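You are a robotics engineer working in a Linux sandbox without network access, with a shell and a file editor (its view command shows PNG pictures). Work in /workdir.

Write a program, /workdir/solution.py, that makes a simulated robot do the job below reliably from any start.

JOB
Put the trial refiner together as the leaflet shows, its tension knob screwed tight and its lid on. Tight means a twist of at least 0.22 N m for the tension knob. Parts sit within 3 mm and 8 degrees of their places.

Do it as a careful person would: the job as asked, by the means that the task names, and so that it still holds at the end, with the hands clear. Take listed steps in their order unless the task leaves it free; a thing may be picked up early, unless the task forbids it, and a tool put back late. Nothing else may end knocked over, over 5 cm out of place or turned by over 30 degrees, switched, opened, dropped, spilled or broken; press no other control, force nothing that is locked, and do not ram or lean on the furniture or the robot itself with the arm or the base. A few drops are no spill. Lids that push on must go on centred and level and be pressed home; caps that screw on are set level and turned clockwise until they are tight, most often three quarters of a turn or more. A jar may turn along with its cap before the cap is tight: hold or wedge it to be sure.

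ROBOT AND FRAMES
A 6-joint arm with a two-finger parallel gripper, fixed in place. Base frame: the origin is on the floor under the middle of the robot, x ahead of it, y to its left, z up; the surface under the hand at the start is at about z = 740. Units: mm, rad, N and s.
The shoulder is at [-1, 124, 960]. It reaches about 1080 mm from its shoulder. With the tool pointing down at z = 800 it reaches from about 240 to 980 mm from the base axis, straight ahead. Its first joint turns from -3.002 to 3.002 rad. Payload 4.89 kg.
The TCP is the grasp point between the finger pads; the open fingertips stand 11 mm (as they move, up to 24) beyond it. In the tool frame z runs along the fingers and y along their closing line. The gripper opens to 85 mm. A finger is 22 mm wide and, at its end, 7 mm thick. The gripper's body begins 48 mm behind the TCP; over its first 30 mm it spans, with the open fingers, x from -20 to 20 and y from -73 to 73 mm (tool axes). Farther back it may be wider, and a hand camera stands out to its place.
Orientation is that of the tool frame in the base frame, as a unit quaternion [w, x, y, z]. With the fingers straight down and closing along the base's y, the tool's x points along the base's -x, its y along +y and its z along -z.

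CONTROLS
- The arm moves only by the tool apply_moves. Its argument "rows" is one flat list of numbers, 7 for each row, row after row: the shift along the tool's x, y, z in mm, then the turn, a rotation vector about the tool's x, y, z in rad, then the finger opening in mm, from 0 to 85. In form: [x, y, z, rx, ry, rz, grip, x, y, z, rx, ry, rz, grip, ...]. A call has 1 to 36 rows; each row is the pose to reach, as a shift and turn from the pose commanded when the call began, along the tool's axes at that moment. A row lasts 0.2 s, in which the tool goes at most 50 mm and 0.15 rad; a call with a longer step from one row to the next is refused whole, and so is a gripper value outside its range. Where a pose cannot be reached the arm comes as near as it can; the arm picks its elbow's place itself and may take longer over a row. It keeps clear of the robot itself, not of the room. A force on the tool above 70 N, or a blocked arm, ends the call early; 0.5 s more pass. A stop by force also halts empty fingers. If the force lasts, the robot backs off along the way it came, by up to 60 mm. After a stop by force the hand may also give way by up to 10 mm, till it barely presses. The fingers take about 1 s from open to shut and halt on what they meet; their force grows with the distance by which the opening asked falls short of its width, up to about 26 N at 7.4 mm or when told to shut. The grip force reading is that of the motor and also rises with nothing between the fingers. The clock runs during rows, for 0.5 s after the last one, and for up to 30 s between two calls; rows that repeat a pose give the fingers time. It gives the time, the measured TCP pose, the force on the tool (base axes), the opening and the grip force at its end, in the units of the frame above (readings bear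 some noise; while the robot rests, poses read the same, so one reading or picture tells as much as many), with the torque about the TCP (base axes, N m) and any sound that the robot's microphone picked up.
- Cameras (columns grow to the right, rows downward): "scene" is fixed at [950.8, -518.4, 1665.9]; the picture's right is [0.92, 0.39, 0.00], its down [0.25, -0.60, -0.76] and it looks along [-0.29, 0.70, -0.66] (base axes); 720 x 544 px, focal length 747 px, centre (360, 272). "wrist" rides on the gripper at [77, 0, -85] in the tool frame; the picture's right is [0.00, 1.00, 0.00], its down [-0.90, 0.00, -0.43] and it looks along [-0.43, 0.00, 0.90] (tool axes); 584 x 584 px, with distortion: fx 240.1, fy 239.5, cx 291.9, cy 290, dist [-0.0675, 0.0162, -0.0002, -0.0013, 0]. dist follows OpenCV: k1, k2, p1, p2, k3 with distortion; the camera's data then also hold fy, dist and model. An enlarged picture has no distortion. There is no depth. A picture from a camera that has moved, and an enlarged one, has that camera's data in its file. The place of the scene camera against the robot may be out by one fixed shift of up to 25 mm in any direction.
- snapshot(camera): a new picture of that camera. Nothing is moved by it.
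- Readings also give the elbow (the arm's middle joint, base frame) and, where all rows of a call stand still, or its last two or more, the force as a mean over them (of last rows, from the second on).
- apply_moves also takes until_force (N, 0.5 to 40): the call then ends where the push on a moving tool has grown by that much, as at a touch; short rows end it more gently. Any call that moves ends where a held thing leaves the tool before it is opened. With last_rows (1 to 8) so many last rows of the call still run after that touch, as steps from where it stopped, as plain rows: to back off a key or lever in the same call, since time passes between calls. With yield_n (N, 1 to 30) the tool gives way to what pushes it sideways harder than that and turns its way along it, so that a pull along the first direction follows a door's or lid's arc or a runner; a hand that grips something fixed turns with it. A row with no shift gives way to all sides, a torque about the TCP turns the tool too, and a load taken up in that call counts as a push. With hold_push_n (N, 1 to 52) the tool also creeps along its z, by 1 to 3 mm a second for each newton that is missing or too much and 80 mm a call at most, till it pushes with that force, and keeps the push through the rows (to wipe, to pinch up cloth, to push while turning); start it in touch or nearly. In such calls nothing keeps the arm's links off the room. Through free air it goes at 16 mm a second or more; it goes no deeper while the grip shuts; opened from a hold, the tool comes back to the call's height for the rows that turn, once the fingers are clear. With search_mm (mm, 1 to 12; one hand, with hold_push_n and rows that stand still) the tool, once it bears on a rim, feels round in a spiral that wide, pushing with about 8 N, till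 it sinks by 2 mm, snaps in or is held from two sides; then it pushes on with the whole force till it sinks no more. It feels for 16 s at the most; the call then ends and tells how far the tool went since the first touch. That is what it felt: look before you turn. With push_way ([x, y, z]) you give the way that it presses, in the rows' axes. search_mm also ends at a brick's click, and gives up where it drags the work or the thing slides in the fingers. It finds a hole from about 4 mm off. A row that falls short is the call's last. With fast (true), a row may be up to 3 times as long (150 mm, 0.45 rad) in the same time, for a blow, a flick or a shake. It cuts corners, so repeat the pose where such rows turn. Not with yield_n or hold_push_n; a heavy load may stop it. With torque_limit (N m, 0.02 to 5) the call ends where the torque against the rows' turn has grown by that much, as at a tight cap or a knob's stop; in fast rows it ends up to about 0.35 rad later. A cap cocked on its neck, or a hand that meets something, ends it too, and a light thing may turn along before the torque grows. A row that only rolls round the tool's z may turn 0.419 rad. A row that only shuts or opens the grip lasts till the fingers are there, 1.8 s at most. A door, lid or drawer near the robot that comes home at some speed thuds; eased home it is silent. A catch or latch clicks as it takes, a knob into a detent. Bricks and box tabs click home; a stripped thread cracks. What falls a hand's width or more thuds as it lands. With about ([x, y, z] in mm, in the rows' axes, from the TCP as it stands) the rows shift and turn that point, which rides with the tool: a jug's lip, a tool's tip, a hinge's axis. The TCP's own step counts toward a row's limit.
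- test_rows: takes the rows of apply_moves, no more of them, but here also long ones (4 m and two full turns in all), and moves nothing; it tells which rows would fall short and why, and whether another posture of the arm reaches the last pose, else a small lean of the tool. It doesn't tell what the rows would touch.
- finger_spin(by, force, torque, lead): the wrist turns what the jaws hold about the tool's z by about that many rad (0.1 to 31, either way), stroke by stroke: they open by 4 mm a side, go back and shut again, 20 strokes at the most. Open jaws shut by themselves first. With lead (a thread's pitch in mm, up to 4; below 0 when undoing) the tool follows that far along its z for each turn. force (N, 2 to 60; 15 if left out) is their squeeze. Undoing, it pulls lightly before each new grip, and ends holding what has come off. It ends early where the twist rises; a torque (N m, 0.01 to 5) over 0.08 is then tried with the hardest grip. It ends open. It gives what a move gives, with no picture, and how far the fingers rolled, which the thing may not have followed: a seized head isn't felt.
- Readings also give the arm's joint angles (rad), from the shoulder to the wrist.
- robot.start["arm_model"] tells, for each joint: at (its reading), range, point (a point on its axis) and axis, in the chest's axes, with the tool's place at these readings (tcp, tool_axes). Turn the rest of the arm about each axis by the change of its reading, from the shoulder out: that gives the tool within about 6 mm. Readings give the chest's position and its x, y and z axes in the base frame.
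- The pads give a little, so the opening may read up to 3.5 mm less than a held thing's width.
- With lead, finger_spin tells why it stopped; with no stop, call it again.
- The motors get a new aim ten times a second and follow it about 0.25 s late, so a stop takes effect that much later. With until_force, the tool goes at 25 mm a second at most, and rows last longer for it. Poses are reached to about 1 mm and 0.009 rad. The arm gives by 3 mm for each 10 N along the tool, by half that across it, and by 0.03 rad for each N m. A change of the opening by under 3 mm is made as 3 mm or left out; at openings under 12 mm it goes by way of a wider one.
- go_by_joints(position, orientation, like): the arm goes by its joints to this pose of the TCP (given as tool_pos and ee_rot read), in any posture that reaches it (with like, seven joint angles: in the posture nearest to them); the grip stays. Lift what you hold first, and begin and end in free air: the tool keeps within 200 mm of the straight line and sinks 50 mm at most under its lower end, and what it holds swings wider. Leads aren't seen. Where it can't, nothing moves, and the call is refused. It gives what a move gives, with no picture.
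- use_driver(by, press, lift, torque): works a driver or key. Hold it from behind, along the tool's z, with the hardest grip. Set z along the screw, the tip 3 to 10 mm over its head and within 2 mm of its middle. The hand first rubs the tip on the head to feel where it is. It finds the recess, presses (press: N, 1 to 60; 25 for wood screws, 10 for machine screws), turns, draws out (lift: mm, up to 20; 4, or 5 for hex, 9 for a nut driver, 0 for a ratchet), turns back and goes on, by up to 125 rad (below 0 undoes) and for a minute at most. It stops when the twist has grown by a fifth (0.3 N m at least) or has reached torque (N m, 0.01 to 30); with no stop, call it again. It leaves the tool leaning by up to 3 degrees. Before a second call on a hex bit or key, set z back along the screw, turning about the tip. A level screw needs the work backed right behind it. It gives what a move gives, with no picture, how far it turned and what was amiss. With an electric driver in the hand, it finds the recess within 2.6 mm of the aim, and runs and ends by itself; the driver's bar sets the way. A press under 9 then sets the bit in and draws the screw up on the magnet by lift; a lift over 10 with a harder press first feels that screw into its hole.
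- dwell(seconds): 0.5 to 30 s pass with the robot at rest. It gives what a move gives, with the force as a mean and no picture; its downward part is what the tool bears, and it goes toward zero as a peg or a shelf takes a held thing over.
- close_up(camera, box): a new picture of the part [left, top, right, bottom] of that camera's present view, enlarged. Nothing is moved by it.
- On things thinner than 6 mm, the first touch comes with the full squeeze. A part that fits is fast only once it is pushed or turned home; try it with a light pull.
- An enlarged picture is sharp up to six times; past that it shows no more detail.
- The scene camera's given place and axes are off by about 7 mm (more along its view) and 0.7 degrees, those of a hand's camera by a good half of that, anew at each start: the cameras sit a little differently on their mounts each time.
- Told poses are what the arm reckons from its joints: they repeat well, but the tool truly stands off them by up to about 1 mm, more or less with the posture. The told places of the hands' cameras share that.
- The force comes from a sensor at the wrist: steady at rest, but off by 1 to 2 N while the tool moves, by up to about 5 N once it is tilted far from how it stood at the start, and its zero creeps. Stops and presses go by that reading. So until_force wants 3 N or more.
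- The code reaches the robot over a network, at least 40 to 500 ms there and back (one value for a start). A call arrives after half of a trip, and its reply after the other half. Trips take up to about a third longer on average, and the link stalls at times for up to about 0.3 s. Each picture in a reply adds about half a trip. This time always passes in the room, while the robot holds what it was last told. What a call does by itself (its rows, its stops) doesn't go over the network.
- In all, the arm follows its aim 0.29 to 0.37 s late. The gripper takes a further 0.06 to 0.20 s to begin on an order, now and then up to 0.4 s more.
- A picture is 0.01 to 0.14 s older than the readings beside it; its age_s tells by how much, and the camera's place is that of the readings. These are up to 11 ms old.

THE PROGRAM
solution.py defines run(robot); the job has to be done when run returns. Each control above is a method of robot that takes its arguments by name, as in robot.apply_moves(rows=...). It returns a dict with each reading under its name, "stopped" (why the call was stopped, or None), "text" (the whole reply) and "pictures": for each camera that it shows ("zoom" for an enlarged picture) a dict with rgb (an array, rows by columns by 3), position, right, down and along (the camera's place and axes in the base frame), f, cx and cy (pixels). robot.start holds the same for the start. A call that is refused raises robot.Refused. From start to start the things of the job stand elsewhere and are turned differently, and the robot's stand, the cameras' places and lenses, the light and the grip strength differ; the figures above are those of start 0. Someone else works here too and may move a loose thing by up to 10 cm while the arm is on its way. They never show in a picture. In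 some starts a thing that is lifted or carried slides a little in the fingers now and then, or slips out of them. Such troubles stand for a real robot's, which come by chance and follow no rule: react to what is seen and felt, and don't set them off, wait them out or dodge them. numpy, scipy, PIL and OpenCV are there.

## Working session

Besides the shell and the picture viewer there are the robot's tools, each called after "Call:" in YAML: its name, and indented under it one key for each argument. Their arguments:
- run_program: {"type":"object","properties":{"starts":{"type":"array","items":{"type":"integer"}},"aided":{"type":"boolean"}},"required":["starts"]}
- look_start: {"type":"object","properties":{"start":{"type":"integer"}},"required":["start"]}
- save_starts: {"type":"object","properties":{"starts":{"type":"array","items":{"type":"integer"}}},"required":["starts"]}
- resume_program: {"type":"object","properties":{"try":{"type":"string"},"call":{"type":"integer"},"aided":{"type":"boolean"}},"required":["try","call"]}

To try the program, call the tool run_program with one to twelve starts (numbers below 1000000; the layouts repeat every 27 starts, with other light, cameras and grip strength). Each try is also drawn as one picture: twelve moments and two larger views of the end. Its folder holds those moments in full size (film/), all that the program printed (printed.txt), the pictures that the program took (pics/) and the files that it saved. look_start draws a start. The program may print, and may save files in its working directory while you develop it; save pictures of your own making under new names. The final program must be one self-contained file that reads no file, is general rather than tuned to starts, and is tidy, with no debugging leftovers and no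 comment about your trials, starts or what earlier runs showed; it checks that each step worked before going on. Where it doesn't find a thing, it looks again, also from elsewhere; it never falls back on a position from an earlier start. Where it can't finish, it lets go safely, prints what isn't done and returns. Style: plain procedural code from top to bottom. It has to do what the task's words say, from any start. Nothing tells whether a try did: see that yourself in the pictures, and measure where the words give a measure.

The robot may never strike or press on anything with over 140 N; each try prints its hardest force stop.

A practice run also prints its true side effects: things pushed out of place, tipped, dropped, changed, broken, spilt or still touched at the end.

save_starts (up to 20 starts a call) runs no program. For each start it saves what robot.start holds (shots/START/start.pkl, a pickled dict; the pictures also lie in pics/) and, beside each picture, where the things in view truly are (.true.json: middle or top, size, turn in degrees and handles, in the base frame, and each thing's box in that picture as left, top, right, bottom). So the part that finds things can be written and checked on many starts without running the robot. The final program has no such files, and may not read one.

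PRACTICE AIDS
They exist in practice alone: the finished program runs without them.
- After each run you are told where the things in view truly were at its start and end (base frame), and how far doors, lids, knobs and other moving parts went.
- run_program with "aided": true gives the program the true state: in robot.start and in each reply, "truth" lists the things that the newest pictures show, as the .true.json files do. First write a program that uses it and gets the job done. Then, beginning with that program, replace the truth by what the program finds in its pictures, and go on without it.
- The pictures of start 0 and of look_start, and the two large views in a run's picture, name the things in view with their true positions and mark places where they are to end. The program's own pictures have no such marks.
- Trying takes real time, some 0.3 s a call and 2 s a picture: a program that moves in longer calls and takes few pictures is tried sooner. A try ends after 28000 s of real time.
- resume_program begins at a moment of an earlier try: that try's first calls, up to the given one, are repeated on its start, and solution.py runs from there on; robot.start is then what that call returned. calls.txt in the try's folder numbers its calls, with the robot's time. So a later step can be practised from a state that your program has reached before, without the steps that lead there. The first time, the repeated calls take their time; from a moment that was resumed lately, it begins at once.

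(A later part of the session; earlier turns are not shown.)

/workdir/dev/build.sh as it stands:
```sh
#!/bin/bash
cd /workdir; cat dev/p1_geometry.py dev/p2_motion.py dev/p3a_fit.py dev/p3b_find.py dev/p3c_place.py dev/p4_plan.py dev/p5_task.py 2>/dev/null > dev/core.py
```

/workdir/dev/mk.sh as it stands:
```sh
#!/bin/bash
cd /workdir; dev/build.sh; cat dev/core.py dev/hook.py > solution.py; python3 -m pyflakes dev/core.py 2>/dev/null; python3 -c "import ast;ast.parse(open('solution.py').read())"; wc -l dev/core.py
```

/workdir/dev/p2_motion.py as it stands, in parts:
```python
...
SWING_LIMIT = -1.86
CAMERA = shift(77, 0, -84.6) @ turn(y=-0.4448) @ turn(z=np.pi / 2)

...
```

```bash
cd /workdir/dev; sed -i 's/shift(77, 0, -84.6) @ turn(y=-0.4448)/shift(77, 0, -84.5) @ turn(y=-0.4449)/' p2_motion.py; cat > sm.py <<'E'
import sys,glob,re
# summary of logs: sm.py 023 [pattern]
pat=sys.argv[2] if len(sys.argv)>2 else 'TROUBLE|Traceback|Error|text|end;'
for f in sorted(glob.glob('/workdir/runs/%s*/log.txt'%sys.argv[1])):
    print('==',f.split('/')[-2])
    for l in open(f):
        if re.search(pat,l): print(re.sub(' +',' ',l.rstrip().replace('<run_path>.Trouble: ',''))[:int(sys.argv[3]) if len(sys.argv)>3 else 170])
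E
./mk.sh
```

```text
1160 dev/core.py
```

Call:
run_program:
  starts: [82,84,86,88,93,107]
  aided: true

```text
start 82: the program ran to its end; ended at 991 s after 345 calls; force stops 0; side effects: none; picture: runs/023_start82/film.png
truly, at the start (base frame, mm): trial refiner base middle [418.0, -414.0, 829.0], turned -44.0 degrees; refiner drum middle [517.0, -173.0, 778.0], turned -130.0 degrees; spindle seal middle [607.0, 38.0, 743.0], turned -89.0 degrees; stone carrier middle [174.0, -456.0, 749.0], turned -135.0 degrees; granite roller middle [393.0, -685.0, 770.0], turned 111.0 degrees; drum wiper middle [86.0, -633.0, 746.0], turned -44.0 degrees; granite roller middle [269.0, -825.0, 770.0], turned 171.0 degrees; drum wiper middle [56.0, -558.0, 746.0], turned 109.0 degrees; pressure block middle [60.0, -708.0, 747.0], turned 6.0 degrees; tension spring middle [752.0, -234.0, 753.0], turned -94.0 degrees; spring collar middle [94.0, -792.0, 744.0], turned 24.0 degrees; drum lid middle [647.0, -343.0, 754.0], turned -135.0 degrees; tension knob middle [789.0, -400.0, 755.0], turned 98.0 degrees
truly, at the end (base frame, mm): trial refiner base middle [418.0, -414.0, 829.0], turned -44.0 degrees; refiner drum middle [418.0, -414.0, 848.0], turned -159.0 degrees; spindle seal middle [419.0, -414.0, 835.0], turned -127.0 degrees; stone carrier middle [419.0, -414.0, 847.0], turned -44.0 degrees; granite roller middle [452.0, -444.0, 850.0], turned 136.0 degrees; drum wiper middle [379.0, -456.0, 848.0], turned -44.0 degrees; granite roller middle [387.0, -383.0, 850.0], turned 135.0 degrees; drum wiper middle [460.0, -371.0, 848.0], turned 136.0 degrees; pressure block middle [419.0, -414.0, 863.0], turned 136.0 degrees; tension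 spring middle [418.0, -413.0, 883.0], turned -127.0 degrees; spring collar middle [419.0, -413.0, 899.0], turned 54.0 degrees; drum lid middle [418.0, -414.0, 894.0], turned -149.0 degrees; tension knob middle [418.0, -414.0, 918.0], turned 7.0 degrees; leaflet middle [626.0, -671.0, 873.0], turned -137.0 degrees; draining board middle [262.0, -672.0, 752.0], turned -135.0 degrees
The refiner is put together.

start 84: the program ran to its end; ended at 939 s after 335 calls; force stops 0; side effects: none; picture: runs/023_start84/film.png
truly, at the start (base frame, mm): trial refiner base middle [672.0, -372.0, 829.0], turned -135.0 degrees; refiner drum middle [558.0, -172.0, 778.0], turned -144.0 degrees; spindle seal middle [732.0, -110.0, 743.0], turned -92.0 degrees; stone carrier middle [289.0, -402.0, 749.0], turned -149.0 degrees; granite roller middle [514.0, -539.0, 778.0], turned 51.0 degrees; drum wiper middle [152.0, -673.0, 746.0], turned 139.0 degrees; granite roller middle [477.0, -747.0, 770.0], turned 180.0 degrees; drum wiper middle [479.0, -424.0, 746.0], turned -110.0 degrees; pressure block middle [191.0, -548.0, 747.0], turned -84.0 degrees; tension spring middle [656.0, -45.0, 753.0], turned 92.0 degrees; spring collar middle [241.0, -642.0, 744.0], turned -58.0 degrees; drum lid middle [923.0, -276.0, 754.0], turned 59.0 degrees; tension knob middle [811.0, 51.0, 755.0], turned -65.0 degrees
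truly, at the end (base frame, mm): trial refiner base middle [672.0, -372.0, 829.0], turned -135.0 degrees; refiner drum middle [672.0, -373.0, 848.0], turned -159.0 degrees; spindle seal middle [672.0, -373.0, 835.0], turned -119.0 degrees; stone carrier middle [671.0, -372.0, 847.0], turned 45.0 degrees; granite roller middle [702.0, -341.0, 850.0], turned -135.0 degrees; drum wiper middle [712.0, -415.0, 848.0], turned -135.0 degrees; granite roller middle [639.0, -404.0, 850.0], turned 45.0 degrees; drum wiper middle [630.0, -331.0, 848.0], turned -136.0 degrees; pressure block middle [671.0, -373.0, 863.0], turned 45.0 degrees; tension spring middle [671.0, -372.0, 883.0], turned 65.0 degrees; spring collar middle [671.0, -372.0, 899.0], turned -24.0 degrees; drum lid middle [672.0, -373.0, 894.0], turned 44.0 degrees; tension knob middle [672.0, -372.0, 918.0], turned -132.0 degrees; leaflet middle [774.0, -619.0, 873.0], turned -139.0 degrees
The refiner is put together.

start 86: the program ran to its end; ended at 1181 s after 416 calls; force stops 0; side effects: none; picture: runs/023_start86/film.png
truly, at the start (base frame, mm): trial refiner base middle [463.0, 533.0, 829.0], turned -48.0 degrees; refiner drum middle [241.0, 642.0, 778.0], turned -39.0 degrees; spindle seal middle [92.0, 846.0, 743.0], turned -70.0 degrees; stone carrier middle [543.0, 324.0, 749.0], turned -49.0 degrees; granite roller middle [660.0, 484.0, 778.0], turned -45.0 degrees; drum wiper middle [697.0, 245.0, 746.0], turned -167.0 degrees; granite roller middle [653.0, 608.0, 770.0], turned 155.0 degrees; drum wiper middle [676.0, 370.0, 749.0], turned 45.0 degrees; pressure block middle [787.0, 190.0, 747.0], turned -101.0 degrees; tension spring middle [57.0, 750.0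, 753.0], turned 59.0 degrees; spring collar middle [602.0, 203.0, 744.0], turned -152.0 degrees; drum lid middle [412.0, 797.0, 754.0], turned -49.0 degrees; tension knob middle [201.0, 906.0, 755.0], turned 122.0 degrees
truly, at the end (base frame, mm): trial refiner base middle [463.0, 533.0, 829.0], turned -48.0 degrees; refiner drum middle [463.0, 534.0, 848.0], turned -71.0 degrees; spindle seal middle [463.0, 533.0, 835.0], turned -108.0 degrees; stone carrier middle [462.0, 533.0, 847.0], turned -47.0 degrees; granite roller middle [494.0, 500.0, 850.0], turned -46.0 degrees; drum wiper middle [418.0, 492.0, 848.0], turned 133.0 degrees; granite roller middle [431.0, 566.0, 850.0], turned -47.0 degrees; drum wiper middle [505.0, 573.0, 848.0], turned 133.0 degrees; pressure block middle [462.0, 533.0, 862.0], turned 132.0 degrees; tension spring middle [464.0, 534.0, 882.0], turned 18.0 degrees; spring collar middle [463.0, 533.0, 899.0], turned -117.0 degrees; drum lid middle [463.0, 533.0, 894.0], turned -63.0 degrees; tension knob middle [463.0, 533.0, 918.0], turned 41.0 degrees; draining board middle [742.0, 403.0, 752.0], turned -45.0 degrees; leaflet middle [755.0, 792.0, 873.0], turned -38.0 degrees
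wiper: the wiper is not where it was measured
wiper: the wiper is not where it was measured
wiper: the wiper is not where it was measured
wiper: the wiper is not where it was measured
wiper: the wiper is not where it was measured
The refiner is put together.

start 88: the program ran to its end; ended at 1005 s after 332 calls; force stops 0; side effects: none; picture: runs/023_start88/film.png
truly, at the start (base frame, mm): trial refiner base middle [869.0, 8.0, 829.0], turned 95.0 degrees; refiner drum middle [657.0, 237.0, 778.0], turned 180.0 degrees; spindle seal middle [672.0, 396.0, 743.0], turned 56.0 degrees; stone carrier middle [656.0, -180.0, 749.0], turned 171.0 degrees; granite roller middle [1024.0, -449.0, 770.0], turned -148.0 degrees; drum wiper middle [961.0, -180.0, 746.0], turned -110.0 degrees; granite roller middle [1027.0, -332.0, 770.0], turned -84.0 degrees; drum wiper middle [587.0, -342.0, 746.0], turned 172.0 degrees; pressure block middle [658.0, -361.0, 747.0], turned -109.0 degrees; tension spring middle [759.0, 360.0, 753.0], turned 37.0 degrees; spring collar middle [815.0, -517.0, 744.0], turned -123.0 degrees; drum lid middle [893.0, 313.0, 754.0], turned 98.0 degrees; tension knob middle [642.0, 505.0, 755.0], turned -175.0 degrees
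truly, at the end (base frame, mm): trial refiner base middle [869.0, 8.0, 829.0], turned 95.0 degrees; refiner drum middle [869.0, 7.0, 848.0], turned 169.0 degrees; spindle seal middle [869.0, 8.0, 835.0], turned 29.0 degrees; stone carrier middle [868.0, 7.0, 847.0], turned 95.0 degrees; granite roller middle [873.0, -39.0, 850.0], turned -85.0 degrees; drum wiper middle [809.0, 2.0, 848.0], turned -84.0 degrees; granite roller middle [863.0, 51.0, 850.0], turned -85.0 degrees; drum wiper middle [928.0, 12.0, 848.0], turned -85.0 degrees; pressure block middle [869.0, 8.0, 862.0], turned -85.0 degrees; tension spring middle [869.0, 8.0, 882.0], turned 11.0 degrees; spring collar middle [869.0, 8.0, 899.0], turned -90.0 degrees; drum lid middle [869.0, 8.0, 894.0], turned 73.0 degrees; tension knob middle [869.0, 8.0, 918.0], turned 117.0 degrees; leaflet middle [1153.0, 3.0, 873.0], turned -97.0 degrees; draining board middle [860.0, -290.0, 752.0], turned -90.0 degrees
The refiner is put together.

start 93: the program ran to its end; ended at 1109 s after 400 calls; force stops 0; side effects: none; picture: runs/023_start93/film.png
truly, at the start (base frame, mm): trial refiner base middle [588.0, 490.0, 829.0], turned -54.0 degrees; refiner drum middle [362.0, 597.0, 778.0], turned -42.0 degrees; spindle seal middle [225.0, 859.0, 743.0], turned -26.0 degrees; stone carrier middle [671.0, 262.0, 749.0], turned -32.0 degrees; granite roller middle [846.0, 512.0, 770.0], turned 39.0 degrees; drum wiper middle [861.0, 292.0, 754.0], turned 150.0 degrees; granite roller middle [884.0, 178.0, 770.0], turned -155.0 degrees; drum wiper middle [895.0, 401.0, 754.0], turned -64.0 degrees; pressure block middle [790.0, 161.0, 747.0], turned 87.0 degrees; tension spring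 middle [369.0, 814.0, 753.0], turned 91.0 degrees; spring collar middle [838.0, 218.0, 744.0], turned 154.0 degrees; drum lid middle [528.0, 766.0, 754.0], turned -36.0 degrees; tension knob middle [267.0, 715.0, 755.0], turned 142.0 degrees
truly, at the end (base frame, mm): trial refiner base middle [588.0, 490.0, 829.0], turned -54.0 degrees; refiner drum middle [589.0, 490.0, 848.0], turned -66.0 degrees; spindle seal middle [589.0, 490.0, 835.0], turned -43.0 degrees; stone carrier middle [588.0, 490.0, 847.0], turned -56.0 degrees; granite roller middle [561.0, 528.0, 850.0], turned -56.0 degrees; drum wiper middle [538.0, 456.0, 848.0], turned 125.0 degrees; granite roller middle [613.0, 452.0, 850.0], turned 124.0 degrees; drum wiper middle [637.0, 523.0, 848.0], turned -56.0 degrees; pressure block middle [588.0, 490.0, 863.0], turned -56.0 degrees; tension spring middle [588.0, 489.0, 883.0], turned 64.0 degrees; spring collar middle [589.0, 489.0, 899.0], turned -168.0 degrees; drum lid middle [588.0, 490.0, 894.0], turned -45.0 degrees; tension knob middle [588.0, 490.0, 918.0], turned 70.0 degrees; draining board middle [848.0, 368.0, 752.0], turned -45.0 degrees; leaflet middle [932.0, 683.0, 873.0], turned -43.0 degrees
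seal: the seal is not where it was measured
carrier: the carrier has slipped out of the fingers
wiper: the wiper is not where it was measured
wiper: the wiper is not where it was measured
The refiner is put together.

start 107: the program ran to its end; ended at 1851 s after 820 calls; force stops 0; side effects: none; picture: runs/023_start107/film.png
truly, at the start (base frame, mm): trial refiner base middle [484.0, 343.0, 829.0], turned -48.0 degrees; refiner drum middle [238.0, 417.0, 778.0], turned -50.0 degrees; spindle seal middle [259.0, 644.0, 743.0], turned -17.0 degrees; stone carrier middle [564.0, 89.0, 749.0], turned -31.0 degrees; granite roller middle [658.0, 390.0, 770.0], turned 148.0 degrees; drum wiper middle [704.0, -62.0, 750.0], turned 154.0 degrees; granite roller middle [894.0, 295.0, 770.0], turned 128.0 degrees; drum wiper middle [747.0, 34.0, 746.0], turned 119.0 degrees; pressure block middle [848.0, -8.0, 747.0], turned -55.0 degrees; tension spring middle [307.0, 676.0, 753.0], turned -138.0 degrees; spring collar middle [694.0, -51.0, 744.0], turned -94.0 degrees; drum lid middle [397.0, 573.0, 754.0], turned -43.0 degrees; tension knob middle [53.0, 560.0, 755.0], turned 122.0 degrees
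truly, at the end (base frame, mm): trial refiner base middle [484.0, 343.0, 829.0], turned -48.0 degrees; refiner drum middle [483.0, 343.0, 848.0], turned -69.0 degrees; stone carrier middle [483.0, 344.0, 847.0], turned -51.0 degrees; granite roller middle [455.0, 380.0, 850.0], turned 130.0 degrees; drum wiper middle [529.0, 382.0, 848.0], turned -51.0 degrees; granite roller middle [512.0, 310.0, 850.0], turned 130.0 degrees; drum wiper middle [439.0, 308.0, 848.0], turned 129.0 degrees; pressure block middle [484.0, 344.0, 863.0], turned -51.0 degrees; tension spring middle [483.0, 344.0, 883.0], turned -164.0 degrees; spring collar middle [483.0, 344.0, 900.0], turned -53.0 degrees; drum lid middle [397.0, 573.0, 754.0], turned -43.0 degrees; tension knob middle [484.0, 343.0, 919.0], turned 93.0 degrees
spring: the spring is not where it was measured
knob: the knob did not come tight
knob: the knob was not found
knob: the knob was not found
knob: the knob was not found
knob: the knob was not found
knob: the knob was not found
Not done: knob, lid
```

```bash
cd /workdir; python3 dev/sm.py 023
```

```text
== 023_start107
 249 537 TROUBLE the spring is not where it was measured
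 332 875 TROUBLE the knob did not come tight
 426 1072 TROUBLE the knob was not found
 546 1318 TROUBLE the knob was not found
 644 1516 TROUBLE the knob was not found
 747 1718 TROUBLE the knob was not found
 818 1846 TROUBLE the knob was not found
 820 1850 end; real 2655 s, cpu 143 s
== 023_start82
 345 990 end; real 1589 s, cpu 97 s
== 023_start84
 335 938 end; real 1533 s, cpu 67 s
== 023_start86
 169 414 TROUBLE the wiper is not where it was measured
 207 508 TROUBLE the wiper is not where it was measured
 220 542 TROUBLE the wiper is not where it was measured
 233 575 TROUBLE the wiper is not where it was measured
 246 609 TROUBLE the wiper is not where it was measured
 416 1181 end; real 1774 s, cpu 87 s
== 023_start88
 332 1004 end; real 1561 s, cpu 67 s
== 023_start93
 69 155 TROUBLE the seal is not where it was measured
 104 235 TROUBLE the carrier has slipped out of the fingers
 193 460 TROUBLE the wiper is not where it was measured
 230 552 TROUBLE the wiper is not where it was measured
 400 1109 end; real 1745 s, cpu 100 s
```

```bash
cd /workdir && ls && wc -l dev/p*.py dev/hook.py
```

```text
dev
pics
runs
shots
solution.py
start0
tab.py
  185 dev/p1_geometry.py
  125 dev/p2_motion.py
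   99 dev/p3a_fit.py
  161 dev/p3b_find.py
   48 dev/p3c_place.py
  122 dev/p4_plan.py
  420 dev/p5_task.py
   61 dev/hook.py
 1221 total
```

```bash
cd /workdir && cat dev/p1_geometry.py dev/p2_motion.py
```

```text
"""Put the trial refiner together: drum, seal, carrier, rollers, wipers, block, spring, collar, knob, lid.

Poses are 4 x 4 matrices in the base frame, lengths are in mm. Each part has a model of boxes and
tubes, which serves both to measure it in the hand camera's pictures and to keep the hand clear of it.
"""
from functools import lru_cache

import cv2
import numpy as np
from numpy.linalg import inv, norm
from scipy.spatial.transform import Rotation

S = {}          # the robot, its last readings and what is known of the work place


class Trouble(Exception):
    """A step that cannot be finished."""


# ---------------------------------------------------------------- poses and shapes

def shift(x=0.0, y=0.0, z=0.0):
    pose = np.eye(4)
    pose[:3, 3] = x, y, z
    return pose


def turn(x=0.0, y=0.0, z=0.0):
    pose = np.eye(4)
    pose[:3, :3] = Rotation.from_rotvec([x, y, z]).as_matrix()
    return pose


def from_row(row):
    return shift(*row[:3]) @ turn(*row[3:6])


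def as_row(pose):
    return np.r_[pose[:3, 3], Rotation.from_matrix(pose[:3, :3]).as_rotvec()]


def put(pose, points):
    return np.asarray(points, float) @ pose[:3, :3].T + pose[:3, 3]


def unit(vector):
    return vector / (norm(vector, axis=-1, keepdims=True) + 1e-12)


def heading(vector):
    return np.arctan2(vector[1], vector[0])


def angle(a, b):
    return np.arccos(np.clip(np.dot(a, b), -1, 1))


def box(x0, x1, y0, y1, z0, z1):
    return 'box', ((x0 + x1) / 2, (y0 + y1) / 2, (z0 + z1) / 2), (abs(x1 - x0) / 2, abs(y1 - y0) / 2, abs(z1 - z0) / 2)


def tube(radius, bore, z0, z1, lobes=0.0):
    return 'tube', (0, 0, (z0 + z1) / 2), (radius, bore, (z1 - z0) / 2, lobes)


def distance(shape, points):
    """Signed distance from a shape to points in its frame."""
    best = np.full(points.shape[:-1], 1e3)
    for form, centre, size in shape:
        q = points - centre
        if form == 'box':
            d = np.abs(q) - size
        else:
            r = np.hypot(q[..., 0], q[..., 1])
            outer = size[0] + (size[3] * np.cos(6 * np.arctan2(q[..., 1], q[..., 0])) if size[3] else 0)
            d = np.stack([np.maximum(r - outer, size[1] - r if size[1] else -1e3), np.abs(q[..., 2]) - size[2]], -1)
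        best = np.minimum(best, norm(np.maximum(d, 0), axis=-1) + np.minimum(d.max(-1), 0))
    return best


def edges(shape, pitch, eye=None):
    """Middles and spans of short pieces of a shape's edges, with its tubes' outlines as seen from eye."""
    lines = []
    for form, centre, size in shape:
        if form == 'box':
            for axis in range(3):
                run = np.linspace(-1, 1, max(2, int(2 * size[axis] / pitch)) + 1)
                for a, b in ((-1, -1), (-1, 1), (1, -1), (1, 1)):
                    lines.append(centre + np.roll(np.c_[run, 0 * run + a, 0 * run + b], axis, 1) * size)
            continue
        for radius, lobes in ((size[0], size[3]), (size[1], 0)):
            if radius:
                t = np.linspace(0, 2 * np.pi, max(16, int(2 * np.pi * radius / pitch)) + 1)
                r = radius + lobes * np.cos(6 * t)
                lines += [centre + np.c_[r * np.cos(t), r * np.sin(t), 0 * t + z] for z in (-size[2], size[2])]
        if eye is None:
            sides = np.arange(8) * np.pi / 4
        else:
            spread = np.arccos(min(1, size[0] / (norm(eye[:2]) + 1e-9)))
            sides = [] if size[3] else heading(eye) + np.array([spread, -spread])
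        z = np.linspace(-size[2], size[2], max(2, int(2 * size[2] / pitch)) + 1)
        lines += [centre + np.c_[0 * z + size[0] * np.cos(t), 0 * z + size[0] * np.sin(t), z] for t in sides]
    return np.vstack([(l[1:] + l[:-1]) / 2 for l in lines]), np.vstack([l[1:] - l[:-1] for l in lines])


def carrier_shape():
    shape = []
    for s in (-1, 1):
        shape += [box(-71.7, 71.7, 32.2 * s, 39 * s, -9, 9), box(-8.7, 8.7, 79.5 * s, 84 * s, -9, 9),
                  box(7.5 * s, 14.5 * s, -12, 12, -9, 9), box(-7.5, 7.5, 4.9 * s, 12 * s, -9, 9),
                  box(63.6 * s, 71.7 * s, -5.7, 5.7, -9, -3), box(14.5 * s, 26.6 * s, -5.7, 5.7, -9, -3)]
        for t in (-1, 1):
            shape += [box(2.55 * t, 8.7 * t, 39 * s, 79.5 * s, -9, 9),
                      box(63.6 * s, 71.7 * s, 5.7 * t, 32.2 * t, -9, 8),
                      box(14.5 * s, 26.6 * s, 5.7 * t, 32.2 * t, -9, 8)]
    return shape


def board_shape():
    shape = [box(-135, 135, -55, 55, -4, 4)]
    for s in (-1, 1):
        shape += [box(x + 2.6 * s, x + 7.6 * s, -22, 22, 4, 19.7) for x in (60, 110)]
        shape += [box(x - 20, x + 20, 15.8 * s, 19.8 * s, 4, 7) for x in (-90, -5)]
    return shape


# A part's frame lies in its middle, with z along its bore, its axle or (wiper) towards its head.
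# The base's frame lies in the middle of its platter, with x along the spindle's flats.
SHAPES = {
    'base': [box(-99.4, 99.4, -99.4, 99.4, -59.6, -11.4), tube(69.6, 0, -8, 0), tube(8, 0, 0, 26),
             box(-7.1, 7.1, -4.5, 4.5, 26, 44), tube(4, 0, 44, 108)],
    'drum': [tube(93, 90.8, -38, 38.3), tube(90.8, 14, -38, -28), tube(14, 8.5, -38, -16)],
    'seal': [tube(15, 8.7, -3, 3)],
    'carrier': carrier_shape(),
    'roller': [tube(29.7, 0, -16.7, 16.7), tube(9, 0, -17.3, 17.3), tube(4.9, 0, -25.7, 25.7)],
    'wiper': [box(-7, 7, -18.5, 18.5, 8, 26), box(-2, 2, -18.5, 18.5, -26, 8)],
    'block': [box(-25, 25, -12, 12, -7, 7), tube(4.6, 0, -7.05, 7.05)],
    'spring': [tube(8.6, 6.3, -12.5, 12.2)],
    'collar': [tube(13, 4.5, -4, 4)],
    'knob': [tube(17.6, 0, 3.5, 15, 1.15), tube(9, 0, -15, 3.5)],
    'lid': [tube(94, 23.5, -8, -4), tube(27, 23.5, -4, 14)],
    'board': board_shape(),
    'leaflet': [box(-210, 210, -163, 163, -3, 0)],
}


def fingertip(opening):
    """How far the fingertips stand beyond the TCP."""
    return np.sqrt(57 ** 2 - (opening / 2 - 5) ** 2) - 32.3


def hand_shape(opening):
    tip, y = fingertip(opening), opening / 2
    shape = [box(-20, 20, -24, 24, -105, -48), box(-20, 20, -43, 43, -105, -65), tube(40, 0, -290, -105),
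             box(-55, -32, -13, 13, -123, -85), box(64, 98, -13, 13, -118, -86)]
    for s in (-1, 1):
        shape += [box(-11, 11, y * s, (y + 7) * s, tip - 37.5, tip),
                  box(-7.5, 7.5, (y + 7) * s, (y + 14) * s, tip - 37.5, tip - 6.5),
                  box(-15, 15, y * s, (y + 34) * s, tip - 58, tip - 37.5),
                  box(-19, 19, min(y, 20) * s, max(68, y + 34) * s, -100, tip - 58)]
    return shape


@lru_cache(maxsize=4096)
def piece_outline(piece):
    return edges([piece], 6)[0]


def outline(shape):
    return np.vstack([piece_outline(piece) for piece in shape])


def radius(shape):
    return norm(outline(shape), axis=1).max()


def clearance(shape, pose, things):
    """Least distance, up to 30 mm, between a shape at a pose and a list of (shape, pose)."""
    least = 30.0
    for other, place in things:
        for a, b, a_in_b in ((shape, other, inv(place) @ pose), (other, shape, inv(pose) @ place)):
            points, bounds = put(a_in_b, outline(a)), outline(b)
            points = points[((points > bounds.min(0) - least) & (points < bounds.max(0) + least)).all(1)]
            least = distance(b, points).min(initial=least)
    return least

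# ---------------------------------------------------------------- the arm

DOWN = turn(y=np.pi)
SHOULDER = np.array([60.0, 0.0, 960.0])
FULL_STRETCH = 808
ROLL_LIMIT = 2.88
SWING_LIMIT = -1.86
CAMERA = shift(77, 0, -84.5) @ turn(y=-0.4449) @ turn(z=np.pi / 2)


def wrist_axes(position, along):
    """The arm's stretch, and the axes of its first two wrist joints, for a TCP and a tool direction."""
    wrist = position - 242 * along - SHOULDER
    swing = heading(wrist) - np.arcsin(min(1, 134 / norm(wrist[:2])))
    side = np.array([-np.sin(swing), np.cos(swing), 0])
    out = unit(np.cross(along, side))
    return norm(wrist - 134 * side - 100 * out), side, out


def roll_of(pose):
    out = wrist_axes(pose[:3, 3], pose[:3, 2])[2]
    return np.arctan2(np.cross(pose[:3, 0], out) @ pose[:3, 2], -pose[:3, 0] @ out)


def rolled(position, along, roll):
    """The tool pose with this position and direction in which the last joint reads roll."""
    out = wrist_axes(position, along)[2]
    pose = shift(*position)
    pose[:3, :3] = np.c_[-out, np.cross(out, along), along]
    return pose @ turn(z=roll)


def way_into_reach(position, along):
    """The direction in which a TCP has to move for the arm to reach it; zero if it does already."""
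    stretch, side, _ = wrist_axes(position, along)
    wrist = (position - 242 * along - SHOULDER) * [1, 1, 0]
    if np.arctan2(-side[0], side[1]) < SWING_LIMIT:
        return side
    return unit(wrist) * (1 if norm(wrist) < 370 else -1 if stretch > FULL_STRETCH else 0)


def reachable(pose):
    side = wrist_axes(pose[:3, 3], pose[:3, 2])[1]
    return (not way_into_reach(pose[:3, 3], pose[:3, 2]).any()
            and abs(side @ pose[:3, 2]) < 0.87 and abs(roll_of(pose)) < ROLL_LIMIT)


def within_reach(pose):
    """The pose, shifted level until the arm reaches it."""
    position, along = pose[:3, 3], pose[:3, 2]
    for _ in range(200):
        way = way_into_reach(position, along)
        if not way.any():
            break
        position = position + 3 * way
    return rolled(position, along, roll_of(pose))


def wrist_clearance(pose, things):
    """Least distance between the arm's wrist joints and the things."""
    _, side, out = wrist_axes(pose[:3, 3], pose[:3, 2])
    joints = pose[:3, 3] - np.cumsum([242 * pose[:3, 2], 100 * out, 134 * side], 0)
    return min([joints[:, 2].min() - S['table']] + [distance(shape, put(inv(place), joints)).min() for shape, place in things]) - 66


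def between(start, goal, share):
    if share == 1:
        return goal
    position = start[:3, 3] + share * (goal[:3, 3] - start[:3, 3])
    along = unit(start[:3, 2] + share * (goal[:3, 2] - start[:3, 2]))
    pose = rolled(position, along, roll_of(start) + share * (roll_of(goal) - roll_of(start)))
    return within_reach(pose) if norm((goal - start)[:2, 3]) > 20 else pose


def read(reply):
    w, x, y, z = reply['ee_rot']
    S['tool'] = shift(*S['offset'] + reply['tool_pos']) @ turn(*Rotation.from_quat([x, y, z, w]).as_rotvec())
    S['width'] = reply['grip_width']
    S['reply'] = reply
    return reply


def send(poses, **options):
    """Run one call through these tool poses. Returns why it stopped early, or None."""
    rows = [[*as_row(inv(S['aim']) @ pose), S['grip']] for pose in poses]
    reply = read(S['robot'].apply_moves(rows=[float(v) for row in rows for v in row], **options))
    way = unit(poses[-1][:3, 3] - S['aim'][:3, 3])
    error = as_row(inv(poses[-1]) @ S['tool'])
    if 'hold_push_n' in options or norm(error[3:]) > 0.02:
        S['aim'] = S['tool']
    elif reply['stopped']:
        S['aim'] = shift(*way * (way @ (S['tool'] - poses[-1])[:3, 3])) @ poses[-1]
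    else:
        S['aim'] = poses[-1] @ from_row(error * (0.25 * way.any() if norm(error[:3]) < 1.5 else 1))
    return reply['stopped']


def path(start, goal, pace):
    """The poses of the rows that lead straight from start to goal, at most pace mm apart."""
    swing = abs(roll_of(goal) - roll_of(start)) + angle(start[:3, 2], goal[:3, 2])
    count = int(max(norm((goal - start)[:3, 3]) / pace, swing / 0.14)) + 1
    while count < 400:
        poses = [between(start, goal, (k + 1) / count) for k in range(count)]
        steps = np.array([as_row(inv(a) @ b) for a, b in zip([start] + poses, poses)])
        if norm(steps[:, :3], axis=1).max() < 48 and norm(steps[:, 3:], axis=1).max() < 0.14:
            return poses, 36 if swing < 2 else 18
        count += 1 + count // 8
    raise Trouble('the arm has no way to a pose')


def move(goal, pace=45, rest=0, **options):
    """Go straight to a pose and stand there for rest rows. Returns why it stopped early, or None."""
    for _ in range(8):
        poses, most = path(S['aim'], goal, pace)
        stopped = send(poses + [goal] * rest if len(poses) + rest <= most else poses[:most], **options)
        if stopped or len(poses) + rest <= most:
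            return stopped
    return 'the arm does not get there'


def set_grip(opening):
    S['grip'] = float(np.clip(opening, 0, 85))
    return send([S['aim']] * 4)
```

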